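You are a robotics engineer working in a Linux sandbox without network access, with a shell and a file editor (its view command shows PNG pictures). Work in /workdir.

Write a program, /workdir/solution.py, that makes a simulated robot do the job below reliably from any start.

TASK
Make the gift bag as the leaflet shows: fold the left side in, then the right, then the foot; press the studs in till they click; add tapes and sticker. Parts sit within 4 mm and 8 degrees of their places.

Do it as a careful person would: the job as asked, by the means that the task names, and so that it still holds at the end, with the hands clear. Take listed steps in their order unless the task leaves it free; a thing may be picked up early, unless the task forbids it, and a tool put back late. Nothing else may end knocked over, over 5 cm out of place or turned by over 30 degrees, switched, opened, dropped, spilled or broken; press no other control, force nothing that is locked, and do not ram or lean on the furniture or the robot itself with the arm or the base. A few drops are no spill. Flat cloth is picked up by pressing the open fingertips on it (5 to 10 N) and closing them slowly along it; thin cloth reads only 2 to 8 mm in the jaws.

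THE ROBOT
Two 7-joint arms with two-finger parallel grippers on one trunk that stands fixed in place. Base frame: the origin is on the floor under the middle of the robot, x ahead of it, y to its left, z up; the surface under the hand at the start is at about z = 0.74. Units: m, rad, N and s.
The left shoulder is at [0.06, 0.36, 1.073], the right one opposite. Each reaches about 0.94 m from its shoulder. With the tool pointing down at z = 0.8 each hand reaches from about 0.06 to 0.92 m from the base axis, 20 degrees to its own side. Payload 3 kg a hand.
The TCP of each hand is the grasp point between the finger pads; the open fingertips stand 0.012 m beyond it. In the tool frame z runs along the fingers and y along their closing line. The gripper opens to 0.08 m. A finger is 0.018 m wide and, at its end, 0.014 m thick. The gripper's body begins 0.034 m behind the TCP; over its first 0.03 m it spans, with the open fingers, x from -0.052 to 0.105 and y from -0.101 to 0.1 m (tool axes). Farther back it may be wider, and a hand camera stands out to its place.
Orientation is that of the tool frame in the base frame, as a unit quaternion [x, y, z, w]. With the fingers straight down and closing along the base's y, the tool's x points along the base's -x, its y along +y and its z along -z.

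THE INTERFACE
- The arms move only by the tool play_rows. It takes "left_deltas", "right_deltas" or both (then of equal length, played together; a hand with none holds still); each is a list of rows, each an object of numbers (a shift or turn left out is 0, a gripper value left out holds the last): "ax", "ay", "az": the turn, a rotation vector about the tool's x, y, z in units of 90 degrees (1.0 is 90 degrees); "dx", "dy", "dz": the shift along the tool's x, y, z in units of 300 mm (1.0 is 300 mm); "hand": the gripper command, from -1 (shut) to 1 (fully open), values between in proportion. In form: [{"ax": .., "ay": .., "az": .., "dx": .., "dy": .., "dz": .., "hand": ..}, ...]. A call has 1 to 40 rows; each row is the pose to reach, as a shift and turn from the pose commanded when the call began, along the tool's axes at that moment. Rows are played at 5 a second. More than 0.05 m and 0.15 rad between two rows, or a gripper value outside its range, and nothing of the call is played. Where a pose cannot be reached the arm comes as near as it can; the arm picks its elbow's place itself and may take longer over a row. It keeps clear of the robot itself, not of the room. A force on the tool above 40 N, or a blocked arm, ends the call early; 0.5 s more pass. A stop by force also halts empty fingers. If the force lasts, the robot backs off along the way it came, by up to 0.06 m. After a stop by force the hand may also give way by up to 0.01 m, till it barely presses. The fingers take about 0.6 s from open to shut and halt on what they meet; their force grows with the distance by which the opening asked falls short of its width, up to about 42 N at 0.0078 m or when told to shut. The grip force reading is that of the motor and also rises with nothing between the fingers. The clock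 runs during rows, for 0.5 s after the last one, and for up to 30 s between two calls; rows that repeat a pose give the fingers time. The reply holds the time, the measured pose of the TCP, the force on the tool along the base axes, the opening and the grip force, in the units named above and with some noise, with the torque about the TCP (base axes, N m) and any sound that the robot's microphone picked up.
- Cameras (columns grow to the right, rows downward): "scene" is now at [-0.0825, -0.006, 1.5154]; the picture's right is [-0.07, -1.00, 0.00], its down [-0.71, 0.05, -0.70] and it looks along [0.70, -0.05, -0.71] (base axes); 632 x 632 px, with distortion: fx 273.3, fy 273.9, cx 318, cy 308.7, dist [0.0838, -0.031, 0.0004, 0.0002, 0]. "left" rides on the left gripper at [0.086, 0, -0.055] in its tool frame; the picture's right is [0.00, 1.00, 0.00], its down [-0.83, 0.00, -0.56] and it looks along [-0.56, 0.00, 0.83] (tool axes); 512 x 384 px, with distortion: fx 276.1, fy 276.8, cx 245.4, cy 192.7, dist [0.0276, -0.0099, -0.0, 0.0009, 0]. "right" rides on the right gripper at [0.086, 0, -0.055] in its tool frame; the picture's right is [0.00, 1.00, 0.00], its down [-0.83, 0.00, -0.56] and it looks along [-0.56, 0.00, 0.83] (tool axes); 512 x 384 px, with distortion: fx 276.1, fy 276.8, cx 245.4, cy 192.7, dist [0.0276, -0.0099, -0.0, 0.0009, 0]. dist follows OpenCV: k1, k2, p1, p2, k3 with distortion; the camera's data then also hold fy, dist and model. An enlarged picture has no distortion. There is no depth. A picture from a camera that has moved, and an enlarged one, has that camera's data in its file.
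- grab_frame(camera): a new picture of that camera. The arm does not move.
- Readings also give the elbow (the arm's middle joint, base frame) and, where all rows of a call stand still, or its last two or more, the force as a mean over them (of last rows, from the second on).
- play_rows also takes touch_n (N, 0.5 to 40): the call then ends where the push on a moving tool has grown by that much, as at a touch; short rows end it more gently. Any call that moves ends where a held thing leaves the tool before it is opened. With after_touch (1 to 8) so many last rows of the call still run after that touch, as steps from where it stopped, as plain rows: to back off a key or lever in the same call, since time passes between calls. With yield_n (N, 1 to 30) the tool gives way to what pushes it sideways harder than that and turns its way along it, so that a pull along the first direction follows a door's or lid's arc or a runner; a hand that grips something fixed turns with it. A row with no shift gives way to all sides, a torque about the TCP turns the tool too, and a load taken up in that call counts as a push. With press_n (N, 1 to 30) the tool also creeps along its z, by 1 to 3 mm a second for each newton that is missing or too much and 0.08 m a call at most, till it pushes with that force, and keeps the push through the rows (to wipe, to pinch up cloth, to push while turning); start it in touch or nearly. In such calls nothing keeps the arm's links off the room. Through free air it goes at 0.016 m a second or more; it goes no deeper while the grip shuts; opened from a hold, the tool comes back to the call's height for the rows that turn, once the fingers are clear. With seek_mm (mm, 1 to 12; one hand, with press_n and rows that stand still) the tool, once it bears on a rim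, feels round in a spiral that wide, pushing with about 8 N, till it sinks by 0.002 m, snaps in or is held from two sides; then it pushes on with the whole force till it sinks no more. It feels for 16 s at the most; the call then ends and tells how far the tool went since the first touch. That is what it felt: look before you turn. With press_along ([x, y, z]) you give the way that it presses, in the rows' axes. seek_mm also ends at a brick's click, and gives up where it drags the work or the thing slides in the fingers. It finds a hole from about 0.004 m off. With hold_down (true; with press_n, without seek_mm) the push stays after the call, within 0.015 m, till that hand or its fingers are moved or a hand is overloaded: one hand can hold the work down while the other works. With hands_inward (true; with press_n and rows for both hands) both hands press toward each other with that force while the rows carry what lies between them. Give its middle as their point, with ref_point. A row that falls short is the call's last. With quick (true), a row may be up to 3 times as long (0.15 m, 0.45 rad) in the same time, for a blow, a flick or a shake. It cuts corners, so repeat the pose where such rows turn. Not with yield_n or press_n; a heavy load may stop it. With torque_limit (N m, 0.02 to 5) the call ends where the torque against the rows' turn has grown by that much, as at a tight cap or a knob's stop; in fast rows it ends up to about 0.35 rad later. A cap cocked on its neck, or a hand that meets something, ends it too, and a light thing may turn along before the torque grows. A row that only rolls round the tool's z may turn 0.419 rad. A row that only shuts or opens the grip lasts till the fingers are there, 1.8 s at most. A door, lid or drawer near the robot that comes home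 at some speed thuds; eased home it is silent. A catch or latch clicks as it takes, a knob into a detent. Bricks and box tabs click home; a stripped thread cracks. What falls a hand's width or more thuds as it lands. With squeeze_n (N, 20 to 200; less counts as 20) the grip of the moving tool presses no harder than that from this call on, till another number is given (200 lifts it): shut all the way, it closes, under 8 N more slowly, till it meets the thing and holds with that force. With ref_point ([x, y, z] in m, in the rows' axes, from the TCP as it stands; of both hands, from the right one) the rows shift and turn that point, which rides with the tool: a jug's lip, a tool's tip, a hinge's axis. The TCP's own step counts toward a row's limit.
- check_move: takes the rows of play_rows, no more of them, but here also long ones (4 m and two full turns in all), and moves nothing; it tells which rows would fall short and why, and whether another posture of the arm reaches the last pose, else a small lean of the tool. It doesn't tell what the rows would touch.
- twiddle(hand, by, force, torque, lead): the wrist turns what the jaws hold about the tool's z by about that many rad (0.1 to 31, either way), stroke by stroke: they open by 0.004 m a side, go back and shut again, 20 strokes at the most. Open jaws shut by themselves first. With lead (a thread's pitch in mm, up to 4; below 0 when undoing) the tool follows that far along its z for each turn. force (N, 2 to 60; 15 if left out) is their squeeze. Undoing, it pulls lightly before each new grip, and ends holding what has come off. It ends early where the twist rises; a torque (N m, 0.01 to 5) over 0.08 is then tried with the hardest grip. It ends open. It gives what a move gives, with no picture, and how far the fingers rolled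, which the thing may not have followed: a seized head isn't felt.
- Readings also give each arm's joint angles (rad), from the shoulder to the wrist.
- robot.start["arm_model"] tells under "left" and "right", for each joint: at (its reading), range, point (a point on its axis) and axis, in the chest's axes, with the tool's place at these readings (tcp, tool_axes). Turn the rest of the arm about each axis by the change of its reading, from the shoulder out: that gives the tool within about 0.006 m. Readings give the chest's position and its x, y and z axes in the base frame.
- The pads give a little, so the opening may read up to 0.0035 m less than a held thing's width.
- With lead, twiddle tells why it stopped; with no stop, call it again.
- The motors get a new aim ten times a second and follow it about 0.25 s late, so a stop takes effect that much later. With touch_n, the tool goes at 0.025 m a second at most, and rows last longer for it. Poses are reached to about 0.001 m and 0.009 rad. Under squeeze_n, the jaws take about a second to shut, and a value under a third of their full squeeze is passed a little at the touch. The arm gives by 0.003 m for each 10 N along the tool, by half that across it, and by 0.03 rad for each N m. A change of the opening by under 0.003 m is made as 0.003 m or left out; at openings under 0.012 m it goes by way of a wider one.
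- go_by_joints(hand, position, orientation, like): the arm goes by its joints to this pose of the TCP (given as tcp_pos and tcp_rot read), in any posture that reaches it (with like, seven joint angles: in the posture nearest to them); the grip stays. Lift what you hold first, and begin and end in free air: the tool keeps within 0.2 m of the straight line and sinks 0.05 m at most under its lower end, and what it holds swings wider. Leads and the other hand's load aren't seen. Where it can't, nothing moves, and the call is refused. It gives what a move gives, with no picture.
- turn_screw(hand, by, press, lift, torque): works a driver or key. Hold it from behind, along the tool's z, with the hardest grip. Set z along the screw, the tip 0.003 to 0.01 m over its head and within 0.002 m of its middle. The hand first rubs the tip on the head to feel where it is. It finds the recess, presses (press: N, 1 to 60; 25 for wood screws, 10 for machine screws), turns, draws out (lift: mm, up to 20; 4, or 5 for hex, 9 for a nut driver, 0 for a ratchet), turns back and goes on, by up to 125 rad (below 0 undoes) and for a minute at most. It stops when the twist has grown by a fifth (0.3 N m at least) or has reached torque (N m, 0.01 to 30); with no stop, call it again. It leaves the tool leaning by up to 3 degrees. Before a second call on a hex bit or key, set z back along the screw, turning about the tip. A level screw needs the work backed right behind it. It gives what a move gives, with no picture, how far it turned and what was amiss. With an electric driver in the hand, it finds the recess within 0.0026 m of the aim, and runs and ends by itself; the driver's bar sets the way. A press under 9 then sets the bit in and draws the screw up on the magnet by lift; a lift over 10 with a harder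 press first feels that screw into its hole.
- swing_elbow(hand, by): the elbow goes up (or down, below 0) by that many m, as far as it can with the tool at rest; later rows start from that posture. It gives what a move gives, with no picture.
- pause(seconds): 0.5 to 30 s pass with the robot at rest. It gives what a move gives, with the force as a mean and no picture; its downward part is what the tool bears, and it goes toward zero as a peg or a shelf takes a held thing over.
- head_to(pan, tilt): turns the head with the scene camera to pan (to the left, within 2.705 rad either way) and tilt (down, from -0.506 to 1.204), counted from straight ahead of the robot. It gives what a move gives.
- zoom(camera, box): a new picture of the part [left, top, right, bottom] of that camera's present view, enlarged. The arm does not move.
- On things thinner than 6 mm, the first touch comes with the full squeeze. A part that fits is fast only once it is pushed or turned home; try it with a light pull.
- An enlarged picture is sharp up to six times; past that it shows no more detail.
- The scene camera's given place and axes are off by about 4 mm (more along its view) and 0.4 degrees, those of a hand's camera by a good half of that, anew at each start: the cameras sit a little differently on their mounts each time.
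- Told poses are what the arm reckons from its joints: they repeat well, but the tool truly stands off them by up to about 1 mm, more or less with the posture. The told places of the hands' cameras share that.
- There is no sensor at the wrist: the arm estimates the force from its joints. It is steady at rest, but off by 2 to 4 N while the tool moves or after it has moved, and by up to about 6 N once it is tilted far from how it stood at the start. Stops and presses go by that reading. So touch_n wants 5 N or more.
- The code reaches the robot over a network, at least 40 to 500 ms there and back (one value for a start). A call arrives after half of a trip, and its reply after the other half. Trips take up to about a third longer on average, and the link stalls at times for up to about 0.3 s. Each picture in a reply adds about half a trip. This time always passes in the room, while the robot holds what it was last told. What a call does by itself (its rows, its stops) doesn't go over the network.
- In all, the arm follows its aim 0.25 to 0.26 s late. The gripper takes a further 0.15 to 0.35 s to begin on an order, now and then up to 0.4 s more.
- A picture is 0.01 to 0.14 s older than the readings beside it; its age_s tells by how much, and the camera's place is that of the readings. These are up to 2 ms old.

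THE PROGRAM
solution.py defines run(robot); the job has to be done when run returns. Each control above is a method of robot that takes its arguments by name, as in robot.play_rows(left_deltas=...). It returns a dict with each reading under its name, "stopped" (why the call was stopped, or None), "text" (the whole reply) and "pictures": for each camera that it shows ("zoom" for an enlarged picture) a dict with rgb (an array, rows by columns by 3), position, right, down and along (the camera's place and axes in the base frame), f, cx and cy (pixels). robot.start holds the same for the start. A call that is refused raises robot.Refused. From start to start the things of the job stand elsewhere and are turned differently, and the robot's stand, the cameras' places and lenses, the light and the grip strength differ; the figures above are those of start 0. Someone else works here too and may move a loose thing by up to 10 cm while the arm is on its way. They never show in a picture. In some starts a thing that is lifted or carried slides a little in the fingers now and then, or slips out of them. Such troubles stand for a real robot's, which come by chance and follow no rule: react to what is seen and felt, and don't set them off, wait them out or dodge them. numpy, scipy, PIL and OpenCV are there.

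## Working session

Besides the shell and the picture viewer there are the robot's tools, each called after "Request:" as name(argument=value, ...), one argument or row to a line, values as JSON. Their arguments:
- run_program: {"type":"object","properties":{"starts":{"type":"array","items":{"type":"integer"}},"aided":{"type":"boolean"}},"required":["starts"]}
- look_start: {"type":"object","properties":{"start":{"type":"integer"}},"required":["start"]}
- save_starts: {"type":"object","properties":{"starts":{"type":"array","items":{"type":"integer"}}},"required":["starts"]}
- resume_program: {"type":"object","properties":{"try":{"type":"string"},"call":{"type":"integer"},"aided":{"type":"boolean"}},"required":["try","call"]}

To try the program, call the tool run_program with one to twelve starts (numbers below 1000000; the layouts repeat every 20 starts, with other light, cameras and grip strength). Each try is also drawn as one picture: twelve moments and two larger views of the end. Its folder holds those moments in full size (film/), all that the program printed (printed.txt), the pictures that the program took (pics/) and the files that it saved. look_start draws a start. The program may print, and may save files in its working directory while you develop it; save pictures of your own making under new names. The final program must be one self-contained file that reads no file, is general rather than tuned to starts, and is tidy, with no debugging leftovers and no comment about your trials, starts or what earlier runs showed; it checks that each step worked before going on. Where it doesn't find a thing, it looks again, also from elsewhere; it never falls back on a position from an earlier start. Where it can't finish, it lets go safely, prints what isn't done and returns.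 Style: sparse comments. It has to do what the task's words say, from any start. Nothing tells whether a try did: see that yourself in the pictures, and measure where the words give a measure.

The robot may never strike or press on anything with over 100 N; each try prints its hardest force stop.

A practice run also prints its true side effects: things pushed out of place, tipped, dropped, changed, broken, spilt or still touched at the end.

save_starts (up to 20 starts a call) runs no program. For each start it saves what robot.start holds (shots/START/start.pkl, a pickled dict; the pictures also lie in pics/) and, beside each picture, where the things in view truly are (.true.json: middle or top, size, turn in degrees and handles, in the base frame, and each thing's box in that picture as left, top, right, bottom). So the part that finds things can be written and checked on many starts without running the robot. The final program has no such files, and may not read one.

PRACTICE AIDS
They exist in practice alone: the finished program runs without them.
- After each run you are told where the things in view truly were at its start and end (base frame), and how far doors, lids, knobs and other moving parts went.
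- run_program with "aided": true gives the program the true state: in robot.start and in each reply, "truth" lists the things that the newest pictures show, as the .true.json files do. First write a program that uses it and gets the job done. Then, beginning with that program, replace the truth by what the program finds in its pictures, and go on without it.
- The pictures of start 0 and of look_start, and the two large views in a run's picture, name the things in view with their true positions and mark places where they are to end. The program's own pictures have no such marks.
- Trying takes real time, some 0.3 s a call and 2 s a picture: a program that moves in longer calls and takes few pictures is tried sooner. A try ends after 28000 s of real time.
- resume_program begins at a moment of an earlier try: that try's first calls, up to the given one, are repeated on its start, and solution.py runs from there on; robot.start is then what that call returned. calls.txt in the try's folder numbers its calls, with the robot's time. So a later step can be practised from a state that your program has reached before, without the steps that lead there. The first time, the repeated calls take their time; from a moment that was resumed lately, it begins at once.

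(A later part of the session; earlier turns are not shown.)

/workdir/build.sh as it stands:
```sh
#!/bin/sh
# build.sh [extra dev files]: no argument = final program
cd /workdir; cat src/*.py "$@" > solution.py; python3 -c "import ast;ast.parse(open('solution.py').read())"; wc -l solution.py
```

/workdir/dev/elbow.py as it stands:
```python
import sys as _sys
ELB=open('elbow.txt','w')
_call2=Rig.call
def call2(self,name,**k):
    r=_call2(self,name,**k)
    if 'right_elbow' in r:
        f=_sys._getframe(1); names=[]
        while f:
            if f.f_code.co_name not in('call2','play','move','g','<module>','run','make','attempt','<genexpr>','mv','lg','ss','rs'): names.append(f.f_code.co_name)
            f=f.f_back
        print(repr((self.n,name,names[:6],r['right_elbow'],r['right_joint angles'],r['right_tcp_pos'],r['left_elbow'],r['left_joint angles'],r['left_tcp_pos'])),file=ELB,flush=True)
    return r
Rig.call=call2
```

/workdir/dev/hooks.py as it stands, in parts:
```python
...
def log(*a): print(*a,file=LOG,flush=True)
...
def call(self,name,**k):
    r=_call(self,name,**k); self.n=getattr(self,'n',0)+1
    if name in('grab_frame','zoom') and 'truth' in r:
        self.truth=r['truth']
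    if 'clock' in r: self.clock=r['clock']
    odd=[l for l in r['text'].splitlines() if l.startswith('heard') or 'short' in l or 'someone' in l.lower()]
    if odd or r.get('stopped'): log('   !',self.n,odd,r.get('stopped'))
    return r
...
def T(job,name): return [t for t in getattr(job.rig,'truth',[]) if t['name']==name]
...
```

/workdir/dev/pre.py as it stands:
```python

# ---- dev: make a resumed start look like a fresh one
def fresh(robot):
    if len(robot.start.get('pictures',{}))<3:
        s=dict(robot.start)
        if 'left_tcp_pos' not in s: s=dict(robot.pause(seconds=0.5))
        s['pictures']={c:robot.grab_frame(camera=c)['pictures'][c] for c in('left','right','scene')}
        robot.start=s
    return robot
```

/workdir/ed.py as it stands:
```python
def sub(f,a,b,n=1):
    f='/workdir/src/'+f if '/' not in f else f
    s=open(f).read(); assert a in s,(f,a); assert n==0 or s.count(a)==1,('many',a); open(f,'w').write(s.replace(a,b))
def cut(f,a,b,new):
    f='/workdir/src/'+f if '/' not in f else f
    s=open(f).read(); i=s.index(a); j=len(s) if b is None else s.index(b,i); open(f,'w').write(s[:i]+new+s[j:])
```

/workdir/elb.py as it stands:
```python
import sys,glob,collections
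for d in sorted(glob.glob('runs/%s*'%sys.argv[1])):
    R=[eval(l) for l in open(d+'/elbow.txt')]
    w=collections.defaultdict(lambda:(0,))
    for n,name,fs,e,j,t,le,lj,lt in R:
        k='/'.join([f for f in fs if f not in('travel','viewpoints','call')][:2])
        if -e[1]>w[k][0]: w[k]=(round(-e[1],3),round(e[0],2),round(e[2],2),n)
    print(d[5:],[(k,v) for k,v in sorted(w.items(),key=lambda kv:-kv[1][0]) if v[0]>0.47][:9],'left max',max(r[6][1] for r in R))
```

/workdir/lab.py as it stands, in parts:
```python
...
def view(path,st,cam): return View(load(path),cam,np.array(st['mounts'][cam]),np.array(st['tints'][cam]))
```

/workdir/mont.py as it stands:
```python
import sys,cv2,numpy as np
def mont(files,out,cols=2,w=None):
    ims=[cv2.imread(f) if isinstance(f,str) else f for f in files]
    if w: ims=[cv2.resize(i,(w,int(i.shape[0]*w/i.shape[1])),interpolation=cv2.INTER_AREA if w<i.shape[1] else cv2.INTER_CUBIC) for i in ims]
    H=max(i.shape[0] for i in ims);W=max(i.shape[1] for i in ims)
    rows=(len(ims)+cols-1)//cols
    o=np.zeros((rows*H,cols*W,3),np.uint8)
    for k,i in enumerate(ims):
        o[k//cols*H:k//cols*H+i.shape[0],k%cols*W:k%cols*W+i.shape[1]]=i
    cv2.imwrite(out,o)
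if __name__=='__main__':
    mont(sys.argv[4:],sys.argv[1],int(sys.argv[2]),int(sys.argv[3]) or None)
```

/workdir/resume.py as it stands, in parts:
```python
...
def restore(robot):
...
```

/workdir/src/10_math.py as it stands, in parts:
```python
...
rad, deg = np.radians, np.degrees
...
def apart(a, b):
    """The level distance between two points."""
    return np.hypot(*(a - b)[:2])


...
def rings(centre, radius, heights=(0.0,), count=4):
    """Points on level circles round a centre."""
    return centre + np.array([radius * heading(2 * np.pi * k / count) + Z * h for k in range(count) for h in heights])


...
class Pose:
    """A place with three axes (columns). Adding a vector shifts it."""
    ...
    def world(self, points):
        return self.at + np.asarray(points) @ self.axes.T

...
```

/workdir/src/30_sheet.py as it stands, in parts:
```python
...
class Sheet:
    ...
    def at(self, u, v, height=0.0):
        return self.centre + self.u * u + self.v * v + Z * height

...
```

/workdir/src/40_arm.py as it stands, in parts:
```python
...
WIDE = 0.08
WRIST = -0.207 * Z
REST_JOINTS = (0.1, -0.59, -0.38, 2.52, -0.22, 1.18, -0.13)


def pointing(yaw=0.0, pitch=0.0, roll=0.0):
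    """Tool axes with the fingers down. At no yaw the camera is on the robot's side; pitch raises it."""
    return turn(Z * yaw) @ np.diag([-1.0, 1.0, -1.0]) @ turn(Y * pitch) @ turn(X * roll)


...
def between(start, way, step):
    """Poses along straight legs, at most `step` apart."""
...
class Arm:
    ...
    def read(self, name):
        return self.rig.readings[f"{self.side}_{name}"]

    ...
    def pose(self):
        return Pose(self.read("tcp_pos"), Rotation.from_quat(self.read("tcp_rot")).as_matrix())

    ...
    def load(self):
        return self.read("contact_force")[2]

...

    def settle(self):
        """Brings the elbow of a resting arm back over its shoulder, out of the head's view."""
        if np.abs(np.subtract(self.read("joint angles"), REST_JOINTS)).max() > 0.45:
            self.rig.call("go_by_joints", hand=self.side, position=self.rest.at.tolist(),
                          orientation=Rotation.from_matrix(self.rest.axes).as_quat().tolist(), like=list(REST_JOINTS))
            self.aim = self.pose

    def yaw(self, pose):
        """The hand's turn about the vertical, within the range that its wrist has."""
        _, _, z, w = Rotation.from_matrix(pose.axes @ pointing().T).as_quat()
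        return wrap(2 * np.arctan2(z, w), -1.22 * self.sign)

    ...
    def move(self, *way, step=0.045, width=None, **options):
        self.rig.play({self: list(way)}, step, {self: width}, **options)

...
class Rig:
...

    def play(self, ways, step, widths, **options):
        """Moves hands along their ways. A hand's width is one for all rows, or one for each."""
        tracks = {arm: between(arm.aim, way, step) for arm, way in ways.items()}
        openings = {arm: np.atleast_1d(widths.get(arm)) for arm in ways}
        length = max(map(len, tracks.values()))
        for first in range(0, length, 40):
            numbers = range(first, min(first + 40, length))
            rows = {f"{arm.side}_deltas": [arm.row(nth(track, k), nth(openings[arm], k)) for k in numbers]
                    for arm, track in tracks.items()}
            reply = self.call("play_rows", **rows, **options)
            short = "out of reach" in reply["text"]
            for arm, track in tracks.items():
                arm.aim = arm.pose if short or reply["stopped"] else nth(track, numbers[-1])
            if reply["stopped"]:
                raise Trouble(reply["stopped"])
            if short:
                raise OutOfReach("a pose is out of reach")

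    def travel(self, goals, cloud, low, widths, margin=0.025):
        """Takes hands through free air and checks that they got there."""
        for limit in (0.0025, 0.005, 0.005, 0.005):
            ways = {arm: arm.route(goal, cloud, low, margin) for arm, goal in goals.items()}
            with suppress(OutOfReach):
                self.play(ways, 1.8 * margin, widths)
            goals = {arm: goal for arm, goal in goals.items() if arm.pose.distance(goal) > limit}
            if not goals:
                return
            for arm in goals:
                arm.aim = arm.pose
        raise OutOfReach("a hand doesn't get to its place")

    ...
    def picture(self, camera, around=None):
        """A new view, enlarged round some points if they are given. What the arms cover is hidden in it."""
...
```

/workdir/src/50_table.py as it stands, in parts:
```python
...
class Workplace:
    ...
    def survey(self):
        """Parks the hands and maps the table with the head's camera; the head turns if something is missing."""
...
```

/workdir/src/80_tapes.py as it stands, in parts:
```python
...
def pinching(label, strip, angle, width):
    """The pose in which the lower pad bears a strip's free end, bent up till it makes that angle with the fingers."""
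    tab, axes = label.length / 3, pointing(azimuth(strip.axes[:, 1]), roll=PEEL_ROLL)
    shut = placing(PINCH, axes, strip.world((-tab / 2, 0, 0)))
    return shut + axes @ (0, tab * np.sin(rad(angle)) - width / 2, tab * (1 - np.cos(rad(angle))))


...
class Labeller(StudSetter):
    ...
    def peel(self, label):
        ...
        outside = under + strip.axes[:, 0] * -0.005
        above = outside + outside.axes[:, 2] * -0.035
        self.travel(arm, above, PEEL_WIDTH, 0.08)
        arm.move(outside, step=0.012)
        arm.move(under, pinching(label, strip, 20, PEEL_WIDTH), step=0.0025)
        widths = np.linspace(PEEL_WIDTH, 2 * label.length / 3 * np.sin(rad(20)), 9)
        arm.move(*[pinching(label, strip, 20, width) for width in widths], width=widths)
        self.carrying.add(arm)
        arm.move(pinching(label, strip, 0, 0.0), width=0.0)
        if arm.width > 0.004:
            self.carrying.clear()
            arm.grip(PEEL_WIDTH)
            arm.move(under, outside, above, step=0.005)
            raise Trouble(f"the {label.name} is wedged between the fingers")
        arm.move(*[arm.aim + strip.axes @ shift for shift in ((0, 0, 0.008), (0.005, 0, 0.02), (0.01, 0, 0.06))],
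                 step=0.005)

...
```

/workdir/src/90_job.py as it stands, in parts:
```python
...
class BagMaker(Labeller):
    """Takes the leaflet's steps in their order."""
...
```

```bash
cd /workdir && cat resume.py; python3 - <<'E'
for l in open('/workdir/runs/128_start199/elbow.txt'):
    r=eval(l)
    if 335<=r[0]<=346: print(r[0],r[1],r[2][:3],r[3],r[4],r[5])
for l in open('/workdir/runs/128_start190/elbow.txt'):
    r=eval(l)
    if r[6][1]>0.6: print(r[0],r[1],r[2][:3],r[6],r[7],r[8])
for l in open('/workdir/runs/128_start180/elbow.txt'):
    r=eval(l)
    if 344<=r[0]<=356: print(r[0],r[1],r[2][:4],r[3],r[4],r[5])
E
```

```text
# resume.py TRY 'step name' [extra files]: builds a dev solution that goes on from that step; prints the call to resume at
import sys,glob,os
d=glob.glob('/workdir/runs/%s*'%sys.argv[1])[0]
st=[s for s in map(eval,open(d+'/states.txt')) if sys.argv[2] in s['step']][0]
open('/tmp/res.py','w').write(open('/workdir/dev/pre.py').read()+'''
ST=%r
def restore(robot):
    j=BagMaker(fresh(robot)); A=np.array
    j.rig.mounts={k:A(v) for k,v in ST['mounts'].items()}; j.rig.tints={k:A(v) for k,v in ST['tints'].items()}; j.rig.gaze=ST['gaze']; j.rig.n=ST['call']+3
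    j.sheet=Sheet(ST['sheet']); j.table=A(ST['table']); j.table_z=ST['table_z']; j.filled=ST['filled']; j.studs=[A(s) for s in ST['studs']]
    j.fixtures={k:Box(Pose(a,b),A(c),A(d)) for k,(a,b,c,d) in ST['fixtures'].items()}; j.carrying={getattr(j,k) for k in ST['carrying']}
    for a,p in zip(j.rig.arms,ST['aims']): a.aim=Pose(*p)
    j.laid=list(LABELS[:sum('smoothing' in s[0] for s in list(j.steps())[:[s[0] for s in j.steps()].index(ST['step'].replace('taking','laying'))+1])])
    S=list(j.steps()); S=S[[s[0] for s in S].index(ST['step'].replace('taking','laying')):]; j.steps=lambda:S
    return j
def run(robot): print(restore(robot).make())
'''%st)
os.system('/workdir/build.sh dev/hooks.py /tmp/res.py '+' '.join(sys.argv[3:])); print(os.path.basename(d),st['call'])
336 play_rows ['travel', 'travel', 'viewpoints'] [0.203, -0.3369, 1.3661] [0.504, 0.229, -0.642, 2.342, 0.234, 0.627, -0.773] [0.5695, -0.4367, 0.8953]
338 play_rows ['travel', 'travel', 'peel'] [0.223, -0.1439, 1.2552] [1.189, 0.829, -1.035, 2.456, -0.108, 0.108, 0.035] [0.5766, -0.393, 0.8149]
339 play_rows ['peel', 'lay', '_run_code'] [0.252, -0.15, 1.234] [1.07, 0.895, -0.96, 2.407, -0.106, 0.049, 0.033] [0.5858, -0.4132, 0.788]
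340 play_rows ['peel', 'lay', '_run_code'] [0.2461, -0.155, 1.246] [1.086, 0.857, -0.997, 2.417, -0.12, 0.068, 0.01] [0.5882, -0.4175, 0.8054]
341 play_rows ['peel', 'lay', '_run_code'] [0.245, -0.1489, 1.2411] [1.1, 0.874, -0.981, 2.419, -0.11, 0.065, 0.031] [0.5844, -0.4087, 0.7967]
342 play_rows ['peel', 'lay', '_run_code'] [0.2449, -0.15, 1.2411] [1.098, 0.871, -0.983, 2.419, -0.11, 0.065, 0.03] [0.585, -0.4089, 0.7974]
343 play_rows ['lift', 'recover', '_run_code'] [0.217, -0.1579, 1.2759] [1.203, 0.764, -1.112, 2.463, -0.141, 0.141, -0.019] [0.5839, -0.4083, 0.8471]
344 play_rows ['travel', 'park', 'recover'] [0.0211, -0.2148, 1.363] [2.142, 0.67, -2.553, 2.522, 0.375, 1.222, -0.653] [0.4189, -0.4797, 1.0994]
346 play_rows ['travel', 'travel', 'viewpoints'] [-0.008, -0.1551, 1.318] [2.283, 0.667, -1.51, 2.489, 0.937, 0.864, 0.065] [0.3998, -0.0639, 0.8998]
258 play_rows ['travel', 'park', 'survey'] [-0.0112, 0.6563, 1.191] [1.11, -1.337, -0.972, 2.442, -0.962, 1.744, 0.539] [0.4178, 0.4798, 1.0994]
259 play_rows ['travel', 'park', 'survey'] [-0.0081, 0.6561, 1.1928] [1.119, -1.33, -0.977, 2.428, -0.953, 1.747, 0.538] [0.4202, 0.4799, 1.1005]
345 play_rows ['travel', 'travel', 'viewpoints', 'label_error'] [0.2092, -0.155, 1.2789] [1.121, 0.663, -0.578, 1.681, 0.433, 0.937, 0.379] [0.6043, 0.0374, 0.9011]
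347 play_rows ['travel', 'travel', 'smooth', '_run_code'] [0.2609, -0.1411, 1.2071] [0.953, 0.916, -0.463, 1.541, 0.51, 0.817, 0.272] [0.6466, 0.0154, 0.7862]
348 play_rows ['smooth', '_run_code', '_run_module_as_main'] [0.2661, -0.1279, 1.1751] [0.958, 1.019, -0.442, 1.4, 0.511, 0.845, 0.34] [0.6453, 0.0564, 0.7639]
349 play_rows ['smooth', '_run_code', '_run_module_as_main'] [0.255, -0.1319, 1.2031] [0.995, 0.932, -0.49, 1.433, 0.503, 0.909, 0.342] [0.6461, 0.0565, 0.8138]
350 play_rows ['travel', 'park', 'survey', 'peel'] [-0.0558, -0.5239, 1.3309] [0.654, -0.819, -0.801, 2.485, -0.569, 1.344, 0.183] [0.4206, -0.4792, 1.1024]
351 play_rows ['travel', 'park', 'survey', 'peel'] [-0.0589, -0.5229, 1.3299] [0.646, -0.824, -0.799, 2.496, -0.574, 1.333, 0.192] [0.4195, -0.4798, 1.1004]
352 go_by_joints ['settle', 'park', 'survey', 'peel'] [-0.0479, -0.403, 1.378] [0.112, -0.59, -0.382, 2.525, -0.229, 1.178, -0.119] [0.4202, -0.4799, 1.1]
354 play_rows ['travel', 'travel', 'drag', 'make_room'] [-0.049, -0.4028, 1.3779] [0.113, -0.592, -0.382, 2.527, -0.229, 1.178, -0.117] [0.4201, -0.4797, 1.1003]
356 play_rows ['press', 'drag', 'make_room', 'peel'] [-0.049, -0.4028, 1.3779] [0.113, -0.592, -0.382, 2.527, -0.229, 1.178, -0.117] [0.4199, -0.4796, 1.1004]
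```

```bash
cd /workdir && cat > dev/el.py <<'E'
def run(robot):
    j=BagMaker(robot); j.survey(); a=j.right
    r=j.rig.call('head_to',pan=-0.9,tilt=0.5); j.rig.call('grab_frame',camera='scene')
    def S(t): log(t,np.array(a.read('elbow'))*1e3,np.array(a.read('joint angles')).round(2).tolist())
    def go(goal,tag):
        P=between(a.aim,[goal],0.045); o=[]
        for k in range(0,len(P),2):
            a.move(*P[k:k+2]); o.append(round(a.read('elbow')[1]*1e3))
            if o[-1]<-490:
                S('  out'); r=j.rig.call('swing_elbow',hand='right',by=0.1); S('  swung'); log(r['text'][:200].replace('\n',' | '))
        S(tag+str(o))
    S('rest')
    go(Pose((0.42,-0.44,1.1),pointing()),'rest2')
    for n in range(2):
        go(Pose((0.37,-0.15,0.95),pointing(0,0,rad(40))),'peel')
        go(Pose((0.44,0.09,0.95),pointing()),'look')
        go(Pose((0.58,-0.2,0.95),pointing(roll=rad(-40))),'show')
        go(Pose((0.5,0.09,0.95),pointing(roll=rad(28))),'lay')
        go(Pose((0.42,-0.44,1.1),pointing()),'park')
    r=j.rig.call('swing_elbow',hand='right',by=0.1); S('swung')
E
./build.sh dev/hooks.py dev/el.py
```

```text
1911 solution.py
```

Request:
run_program(
  starts=[0],
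  aided=true,
)

```text
start 0: the program ran to its end; ended at 65 s after 56 calls; force stops 0; side effects: none; picture: runs/129_start0/film.png
truly, at the start (base frame, m): printed sheet middle [0.708, 0.084, 0.74], turned -99.0 degrees; white tape strip middle [0.639, -0.302, 0.785], turned -66.0 degrees; white tape strip middle [0.694, -0.278, 0.785], turned -66.0 degrees; purple sticker middle [0.753, -0.25, 0.786], turned -66.0 degrees; gold press stud middle [0.689, 0.266, 0.747], turned 38.0 degrees; gold press stud middle [0.815, 0.303, 0.747], turned 67.0 degrees; gold press stud middle [0.645, 0.16, 0.748], turned -151.0 degrees; tape strip holder middle [0.707, -0.294, 0.762], turned -66.0 degrees; printed sheet right flap middle [0.69, -0.039, 0.756], turned to 19.7 degrees (shut 180.0, open 0.0); printed sheet foot flap middle [0.581, 0.104, 0.751], turned to 32.0 degrees (shut 180.0, open 0.0); stud holder middle [0.718, 0.34, 0.748], turned -90.0 degrees; printed sheet left flap middle [0.728, 0.206, 0.756], turned to 19.7 degrees (shut 180.0, open 0.0)
truly, at the end (base frame, m): printed sheet middle [0.708, 0.084, 0.74], turned -99.0 degrees; white tape strip middle [0.639, -0.302, 0.785], turned -66.0 degrees; white tape strip middle [0.694, -0.278, 0.785], turned -66.0 degrees; purple sticker middle [0.753, -0.25, 0.786], turned -66.0 degrees; gold press stud middle [0.689, 0.266, 0.747], turned 38.0 degrees; gold press stud middle [0.815, 0.303, 0.747], turned 67.0 degrees; gold press stud middle [0.645, 0.16, 0.748], turned -151.0 degrees; bagged purple dress middle [0.304, -0.764, 0.845], turned 90.0 degrees
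truly, parts that move: printed sheet right flap turns from 180 (shut) to 0 (open) degrees: 19.7 at the start, 19.7 to 19.7 on the way, 19.7 at the end; printed sheet foot flap turns from 180 (shut) to 0 (open) degrees: 32 at the start, 32 to 32 on the way, 32 at the end; printed sheet left flap turns from 180 (shut) to 0 (open) degrees: 19.7 at the start, 19.7 to 19.7 on the way, 19.7 at the end
```

```bash
cd /workdir && cat runs/129_start0/log.txt | cut -c1-260; ls runs/129_start0/pics; python3 mont.py /tmp/a.png 2 1264 $(ls runs/129_start0/pics/*scene.png | tail -1) runs/127_start163/pics/336_scene.png
```

```text
   5     4  survey S(0.714 0.087 -98) err [6.4 2.9 0. ] 0.6 ang [19. 19. 29.] true ['', '', ''] studs [[650, 161], [818, 306]] fix 3
rest [ -41.  -370.9 1383. ] [-0.07, -0.56, -0.22, 2.53, -0.13, 1.16, -0.21]
rest2[-369] [ -49.  -369.2 1381. ] [-0.04, -0.59, -0.16, 2.56, -0.1, 1.17, -0.13]
peel[-355, -340, -321, -301] [ 106.1 -301.2 1390.9] [0.08, -0.04, 0.74, 2.44, -0.46, 1.3, 1.07]
look[-296, -289, -277] [ 215.  -277.1 1347.9] [0.17, 0.36, 0.74, 2.04, -0.32, 0.87, 1.08]
show[-312, -337, -364, -408] [ 198.6 -408.1 1364.1] [-0.82, 0.28, 1.0, 2.28, 0.72, 0.73, -0.4]
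lay[-365, -337, -303, -246, -208] [ 266.1 -207.9 1275.9] [0.47, 0.68, 0.56, 1.47, -0.59, 1.54, 1.15]
park[-270, -304, -318, -329, -339, -342, -345] [ -44.  -345.  1382.1] [-0.17, -0.58, -0.04, 2.56, -0.02, 1.17, -0.2]
peel[-330, -318, -303, -298] [  99.  -297.8 1391. ] [-0.13, -0.06, 0.94, 2.45, -0.44, 1.28, 1.04]
look[-301, -303, -294] [ 236.9 -294.1 1339.9] [-0.0, 0.43, 0.93, 2.03, -0.44, 0.9, 1.17]
  out [ 215.9 -548.1 1290.1] [-1.22, 0.77, 1.38, 2.33, -0.09, 0.58, 0.14]
  swung [ 199.1 -398.9 1365.9] [-0.74, 0.26, 0.92, 2.28, 0.76, 0.75, -0.44]
clock: 50.0 | left_tcp_pos: [0.4195, 0.4801, 1.1001] | left_tcp_rot: [0.0, 1.0, 0.0, 0.0] | left_contact_force: [0.6, 0.8, 0.1] | left_wrist_torque: [-0.25, 0.16, -0.06] | left_width: 0.0801 | left_finger_force: 
show[-342, -396, -473, -548] [ 199.1 -398.9 1365.9] [-0.74, 0.26, 0.92, 2.28, 0.76, 0.75, -0.44]
lay[-360, -334, -300, -244, -205] [ 264.3 -205.1 1275.9] [0.48, 0.67, 0.54, 1.46, -0.58, 1.55, 1.15]
park[-267, -304, -319, -331, -342, -349, -352] [ -46.1 -352.  1382.1] [-0.13, -0.59, -0.08, 2.56, -0.04, 1.17, -0.18]
swung [ -46.1 -352.  1382.1] [-0.13, -0.59, -0.08, 2.56, -0.05, 1.17, -0.18]
000_left.json
000_left.png
000_right.json
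000_right.png
000_scene.json
000_scene.png
003_scene.json
003_scene.png
004_zoom.json
004_zoom.png
005_zoom.json
005_zoom.png
007_scene.json
007_scene.png
```

View /tmp/a.png

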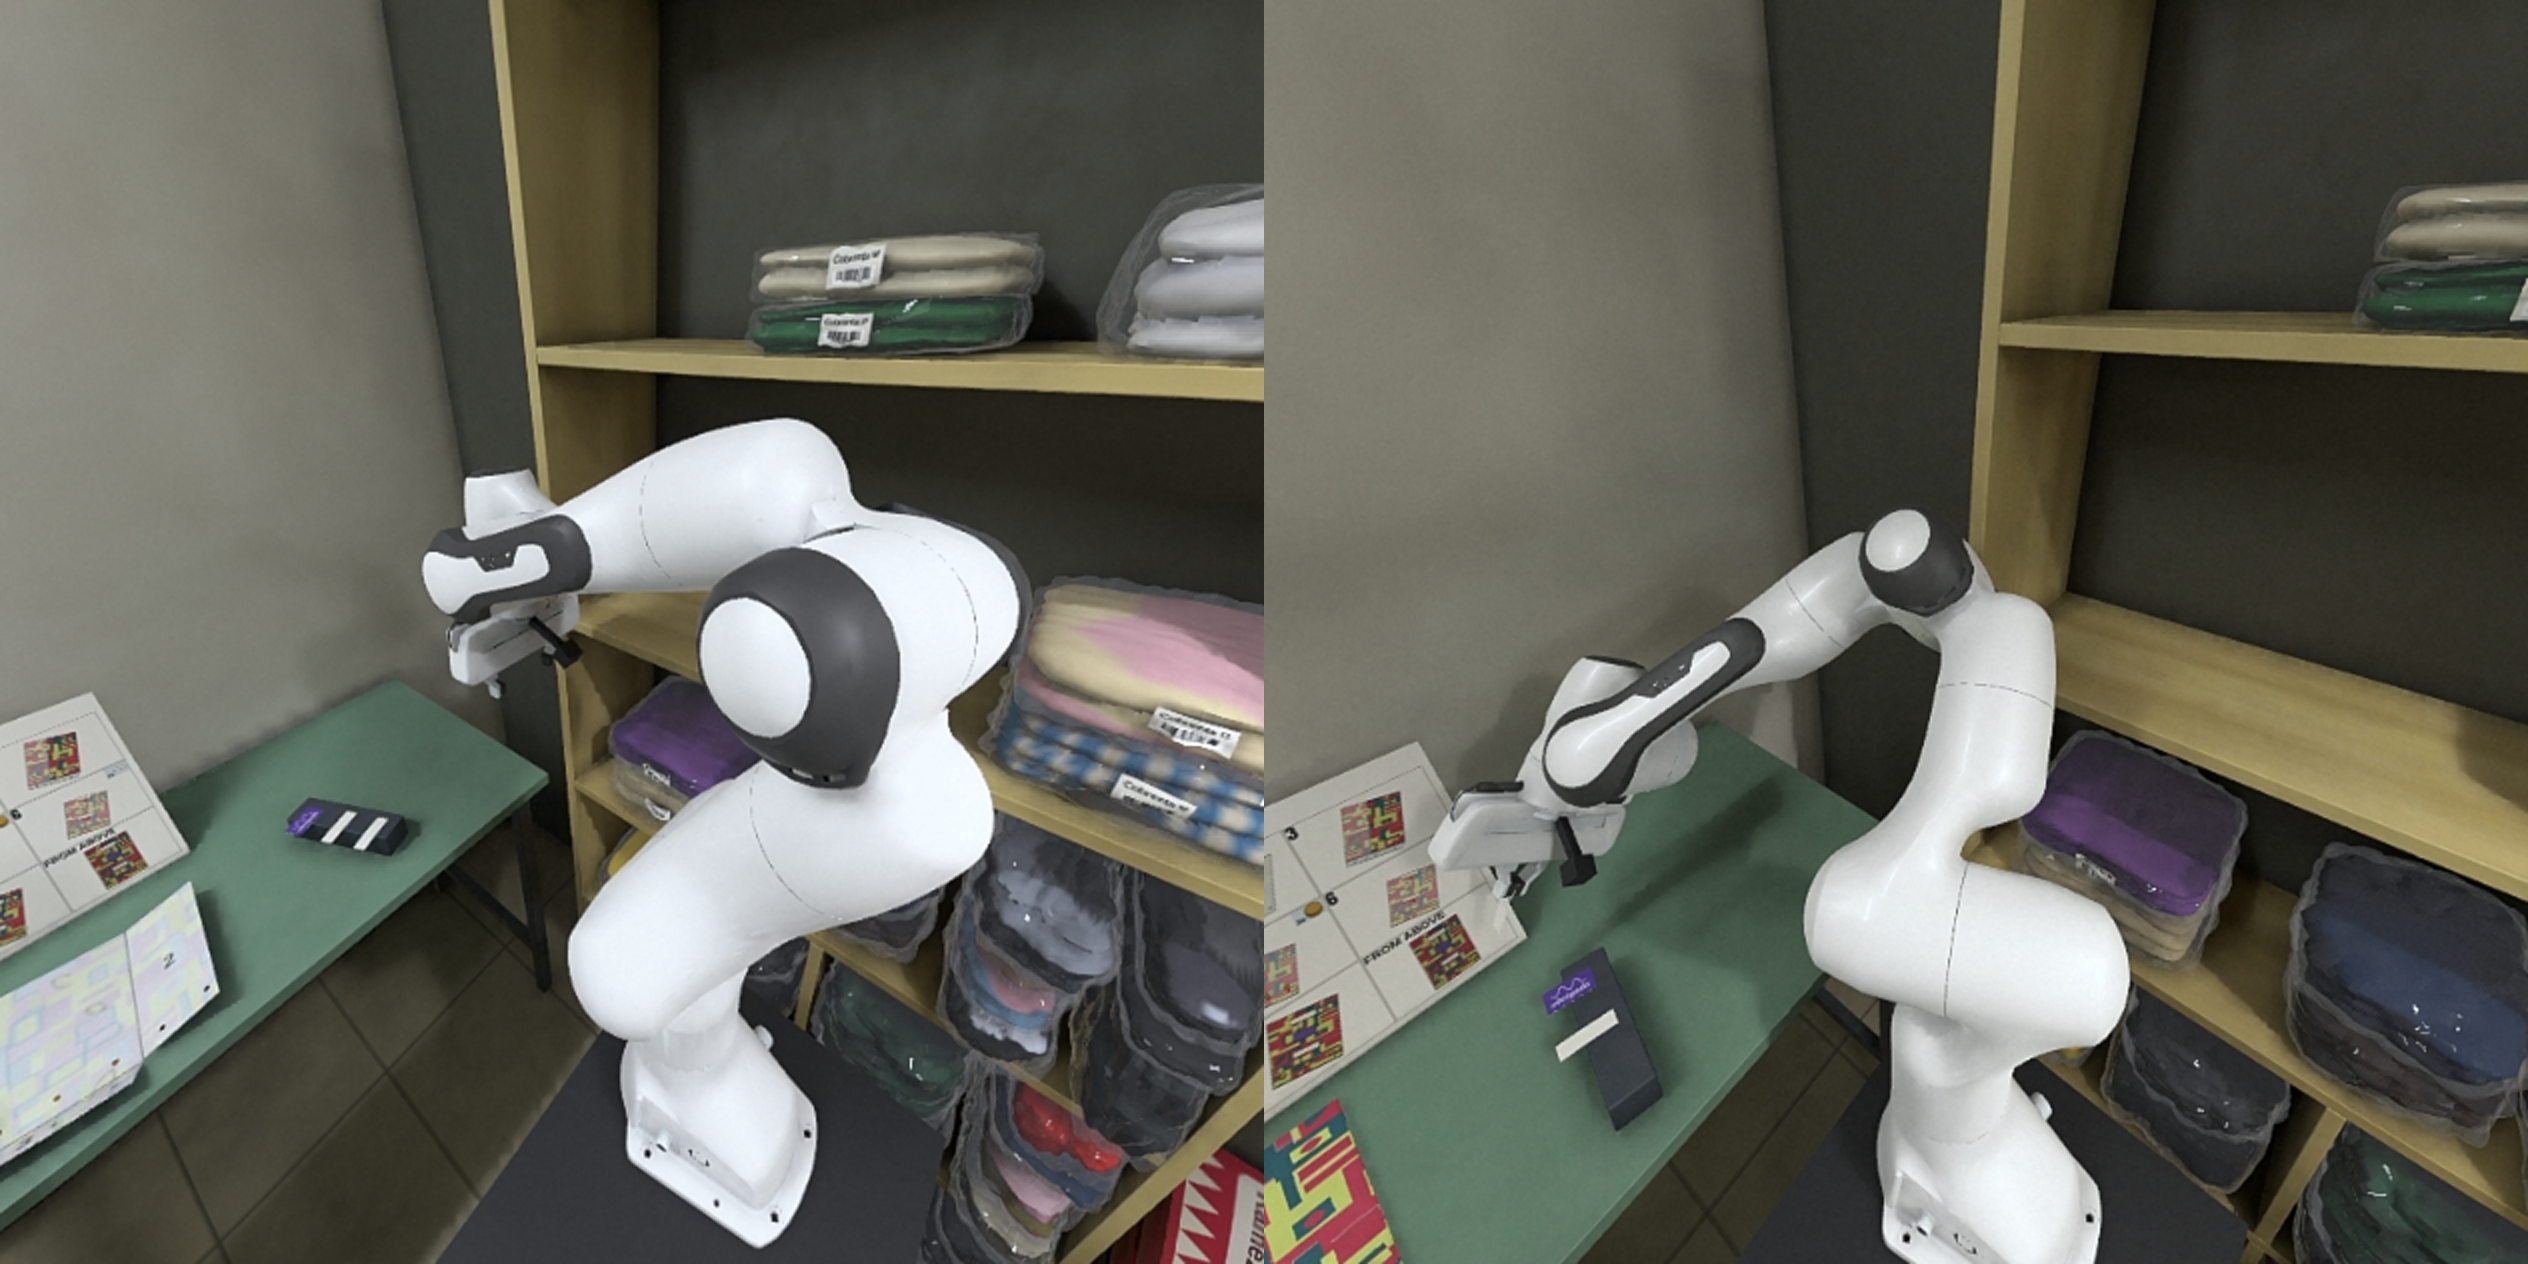

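```bash
cd /workdir && cat > /tmp/t.py <<'E'
import json,numpy as np,cv2
def ray(f,px):
    c=json.load(open(f)); K=np.array([[c['f'],0,c['cx']],[0,c.get('fy',c['f']),c['cy']],[0,0,1]])
    u=cv2.undistortPoints(np.array([[px]],float),K,np.array(c['dist']))[0,0]
    return np.array(c['position']),np.array(c['right'])*u[0]+np.array(c['down'])*u[1]+np.array(c['along'])
A='runs/129_start0/pics/007_scene.json';B='runs/127_start163/pics/336_scene.json'
for a,b in (((270,174),(368.5,162.5)),((270,182),(368,172))):
    p,d=ray(A,a);q,e=ray(B,b); q=q+(0.25,0.05,0)
    t=np.linalg.lstsq(np.c_[d,-e],q-p,rcond=None)[0]; print(p+d*t[0],q+e*t[1])
y=(p+d*t[0])[1]
p,d=ray(A,(600,435)); print('board',p+d*(y-p[1])/d[1])
p,d=ray(A,(273,387)); print('table corner',p+d*(0.74-p[2])/d[2])
E
python3 /tmp/t.py
```

```text
[ 0.49395035 -0.62772694  1.50116842] [ 0.49400827 -0.62720603  1.49482464]
[ 0.49008574 -0.62182415  1.48312576] [ 0.49007616 -0.62134652  1.47851489]
board [-0.27680507 -0.62182415  1.1226226 ]
table corner [ 0.54204681 -0.60125233  0.74      ]
```

```bash
cd /workdir && cat > /tmp/e.py <<'E'
from ed import *
cut('40_arm.py',"    def settle(self):","    def yaw(self, pose):",'''    def raise_elbow(self):
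        self.rig.call("swing_elbow", hand=self.side, by=0.15)

    def settle(self):
        """Brings the elbow of a resting arm back over its shoulder, out of the head's view."""
        if np.abs(np.subtract(self.read("joint angles"), REST_JOINTS)).max() > 0.45:
            orientation = Rotation.from_matrix(self.rest.axes).as_quat().tolist()
            try:
                self.rig.call("go_by_joints", hand=self.side, position=self.rest.at.tolist(), orientation=orientation,
                              like=list(REST_JOINTS))
            except Trouble:
                self.raise_elbow()
            self.aim = self.pose

''')
cut('40_arm.py',"    def play(self, ways, step, widths, **options):","            rows = {f",'''    def safe_rows(self):
        """How many rows the right arm may travel before its elbow could have drifted out into the shelves."""
        if self.right.read("elbow")[1] < ELBOW_LIMIT + 0.07:
            self.right.raise_elbow()
        return max(int((self.right.read("elbow")[1] - ELBOW_LIMIT) / 0.035), 2)

    def play(self, ways, step, widths, wary=False, **options):
        """Moves hands along their ways. A hand's width is one for all rows, or one for each."""
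        tracks = {arm: between(arm.aim, way, step) for arm, way in ways.items()}
        openings = {arm: np.atleast_1d(widths.get(arm)) for arm in ways}
        length, numbers = max(map(len, tracks.values())), range(0)
        while numbers.stop < length:
            numbers = range(numbers.stop, min(numbers.stop + (self.safe_rows() if wary else 40), length))
''')
sub('40_arm.py',"self.play(ways, 1.8 * margin, widths)","self.play(ways, 1.8 * margin, widths, wary=self.right in ways)")
sub('40_arm.py',"WRIST = -0.207 * Z\n","WRIST = -0.207 * Z\nELBOW_LIMIT = -0.5\n")
E
./py.sh /tmp/e.py; cat > /tmp/r.py <<'E'
def run(robot):
    j=restore(robot); a=j.right; a.aim=a.pose
    def S(t):
        j.rig.picture('right',rings(a.pose.world(Z*0.012),0.03))
        q=min(T(j,'white tape strip'),key=lambda q:apart(np.array(q['centre']),a.pose.at))
        log(t,'w %.1f'%(a.width*1e3),np.array(a.read('contact_force')),q['centre'],q['tilt'],q['yaw'])
    S('pre'); print(a.pose.at,a.pose.axes)
    try: a.move(a.aim+a.aim.axes[:,2]*-0.0012,width=0.0)
    except Trouble as e: log(e)
    S('shut')
E
python3 resume.py 128_start199 'laying the first' /tmp/r.py; cat dev/pre.py
```

```text
1936 solution.py
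128_start199 332

# ---- dev: make a resumed start look like a fresh one
def fresh(robot):
    if len(robot.start.get('pictures',{}))<3:
        s=dict(robot.start)
        if 'left_tcp_pos' not in s: s=dict(robot.pause(seconds=0.5))
        s['pictures']={c:robot.grab_frame(camera=c)['pictures'][c] for c in('left','right','scene')}
        robot.start=s
    return robot
```

Request:
resume_program(
  try="128_start199",
  call=341,
  aided=true,
)

```text
start 199: the program ran to its end; ended at 611 s after 6 calls; force stops 1, the hardest at 40 N; side effects: seam tape is still touched; picture: runs/130_start199/film.png
truly, at the start (base frame, m): printed sheet middle [0.522, -0.186, 0.74], turned -81.0 degrees; white tape strip middle [0.537, -0.45, 0.785], turned -66.0 degrees; white tape strip middle [0.592, -0.425, 0.785], turned -66.0 degrees; purple sticker middle [0.65, -0.396, 0.786], turned -66.0 degrees; gold press stud middle [0.521, -0.114, 0.748], turned -52.0 degrees; gold press stud middle [0.579, 0.007, 0.747], turned 65.0 degrees; printed sheet foot flap middle [0.396, -0.207, 0.751], turned to 32.0 degrees (shut 180.0, open 0.0); printed sheet right flap middle [0.543, -0.308, 0.756], turned to 19.6 degrees (shut 180.0, open 0.0); tape strip holder middle [0.605, -0.441, 0.762], turned -66.0 degrees; stud holder middle [0.518, 0.19, 0.748], turned -90.0 degrees; printed sheet left flap middle [0.503, -0.064, 0.756], turned to 19.6 degrees (shut 180.0, open 0.0); leaflet middle [0.777, -0.127, 0.873], turned -91.0 degrees
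truly, at the end (base frame, m): printed sheet middle [0.469, -0.064, 0.74], turned -89.0 degrees; white tape strip middle [0.537, -0.45, 0.785], turned -65.0 degrees; white tape strip middle [0.594, -0.429, 0.793], turned -65.0 degrees; purple sticker middle [0.65, -0.396, 0.786], turned -65.0 degrees; tape strip holder middle [0.605, -0.441, 0.762], turned -65.0 degrees; printed sheet right flap middle [0.471, -0.098, 0.744], turned to 179.7 degrees (shut 180.0, open 0.0); leaflet middle [0.777, -0.127, 0.873], turned -91.0 degrees; printed sheet left flap middle [0.47, -0.03, 0.742], turned to 179.6 degrees (shut 180.0, open 0.0); printed sheet foot flap middle [0.379, -0.065, 0.745], turned to 179.6 degrees (shut 180.0, open 0.0)
truly, parts that move: printed sheet foot flap turns from 180 (shut) to 0 (open) degrees: 32 at the start, 32 to 180.3 on the way, 179.6 at the end; printed sheet right flap turns from 180 (shut) to 0 (open) degrees: 19.6 at the start, 19.6 to 180.3 on the way, 179.7 at the end; printed sheet left flap turns from 180 (shut) to 0 (open) degrees: 19.6 at the start, 19.2 to 180.3 on the way, 179.6 at the end
[ 0.6 -0.4  0.8] [[-0.9 -0.3  0.3]
 [-0.4  0.7 -0.6]
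 [-0.  -0.6 -0.8]]
```

```bash
cd /workdir && cat runs/130*/log.txt; python3 mont.py /tmp/a.png 2 500 runs/130*/pics/*zoom.png
```

```text
pre w 14.1 [-0.9 -2.   0. ] [0.592, -0.427, 0.791] 0 -66.0
   ! 337 [] stopped in row 1 (right hand): the force on the tool passed its limit at 40 N (the readings are from after the stop); the commanded pose is now the measured one
stopped in row 1 (right hand): the force on the tool passed its limit at 40 N (the readings are from after the stop); the commanded pose is now the measured one
shut w 0.0 [-1.1 -0.6  0.4] [0.594, -0.429, 0.793] 1 -65.0
```

View /tmp/a.png

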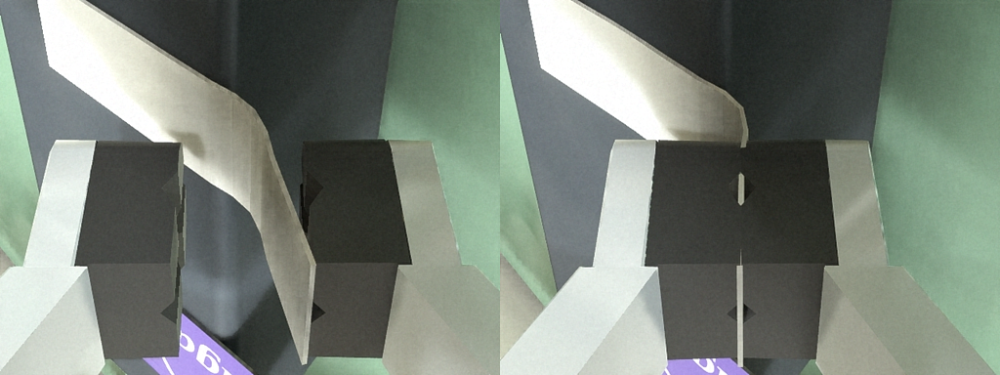

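```bash
cd /workdir && sed -i 's/width=0.0)$/width=0.0,squeeze_n=20)/' /tmp/r.py && sed -i "s/    S('shut')/    S('shut'); a.move(a.aim,width=0.0,squeeze_n=200); S('firm')/; s/; print(a.pose.at,a.pose.axes)//" /tmp/r.py && python3 resume.py 128_start199 'laying the first' /tmp/r.py
```

```text
1936 solution.py
128_start199 332
```

Request:
resume_program(
  try="128_start199",
  call=341,
  aided=true,
)

```text
start 199: the program ran to its end; ended at 613 s after 8 calls; force stops 0; side effects: seam tape is still touched; picture: runs/131_start199/film.png
truly, at the start (base frame, m): printed sheet middle [0.522, -0.186, 0.74], turned -81.0 degrees; white tape strip middle [0.537, -0.45, 0.785], turned -66.0 degrees; white tape strip middle [0.592, -0.425, 0.785], turned -66.0 degrees; purple sticker middle [0.65, -0.396, 0.786], turned -66.0 degrees; gold press stud middle [0.521, -0.114, 0.748], turned -52.0 degrees; gold press stud middle [0.579, 0.007, 0.747], turned 65.0 degrees; printed sheet foot flap middle [0.396, -0.207, 0.751], turned to 32.0 degrees (shut 180.0, open 0.0); printed sheet right flap middle [0.543, -0.308, 0.756], turned to 19.6 degrees (shut 180.0, open 0.0); tape strip holder middle [0.605, -0.441, 0.762], turned -66.0 degrees; stud holder middle [0.518, 0.19, 0.748], turned -90.0 degrees; printed sheet left flap middle [0.503, -0.064, 0.756], turned to 19.6 degrees (shut 180.0, open 0.0); leaflet middle [0.777, -0.127, 0.873], turned -91.0 degrees
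truly, at the end (base frame, m): printed sheet middle [0.469, -0.064, 0.74], turned -89.0 degrees; white tape strip middle [0.537, -0.45, 0.785], turned -66.0 degrees; white tape strip middle [0.594, -0.429, 0.793], turned -65.0 degrees; purple sticker middle [0.65, -0.396, 0.786], turned -66.0 degrees; tape strip holder middle [0.605, -0.441, 0.762], turned -66.0 degrees; printed sheet right flap middle [0.471, -0.098, 0.744], turned to 179.7 degrees (shut 180.0, open 0.0); leaflet middle [0.777, -0.127, 0.873], turned -91.0 degrees; printed sheet left flap middle [0.47, -0.03, 0.742], turned to 179.6 degrees (shut 180.0, open 0.0); printed sheet foot flap middle [0.379, -0.065, 0.745], turned to 179.6 degrees (shut 180.0, open 0.0)
truly, parts that move: printed sheet foot flap turns from 180 (shut) to 0 (open) degrees: 32 at the start, 32 to 179.6 on the way, 179.6 at the end; printed sheet right flap turns from 180 (shut) to 0 (open) degrees: 19.6 at the start, 19.6 to 179.7 on the way, 179.7 at the end; printed sheet left flap turns from 180 (shut) to 0 (open) degrees: 19.6 at the start, 19.6 to 179.6 on the way, 179.6 at the end
```

```bash
cd /workdir && cat runs/131*/log.txt; grep -h -B1 -A0 " peel w" runs/12[168]*/log.txt | grep -c '!'; grep -h " peel w" runs/1[12]*/log.txt | wc -l
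```

```text
pre w 14.1 [-0.9 -2.   0. ] [0.592, -0.427, 0.791] 0 -66.0
shut w 0.2 [-1.3 -1.2  0.4] [0.594, -0.429, 0.793] 3 -65.0
firm w 0.2 [-1.2 -1.3  0.3] [0.594, -0.429, 0.793] 3 -65.0
0
148
```

```bash
cd /workdir && cat > /tmp/e.py <<'E'
from ed import *
sub('80_tapes.py',"""        arm.move(pinching(label, strip, 0, 0.0), width=0.0)
""","""        arm.move(pinching(label, strip, 0, 0.0), width=0.0, squeeze_n=20)
        arm.move(arm.aim, width=0.0, squeeze_n=200)
""")
E
./py.sh /tmp/e.py; sed -i "s/'mv','lg'/'mv','safe_rows','raise_elbow','lg'/" dev/elbow.py; ./build.sh dev/hooks.py dev/stat.py dev/elbow.py
```

```text
1948 solution.py
```

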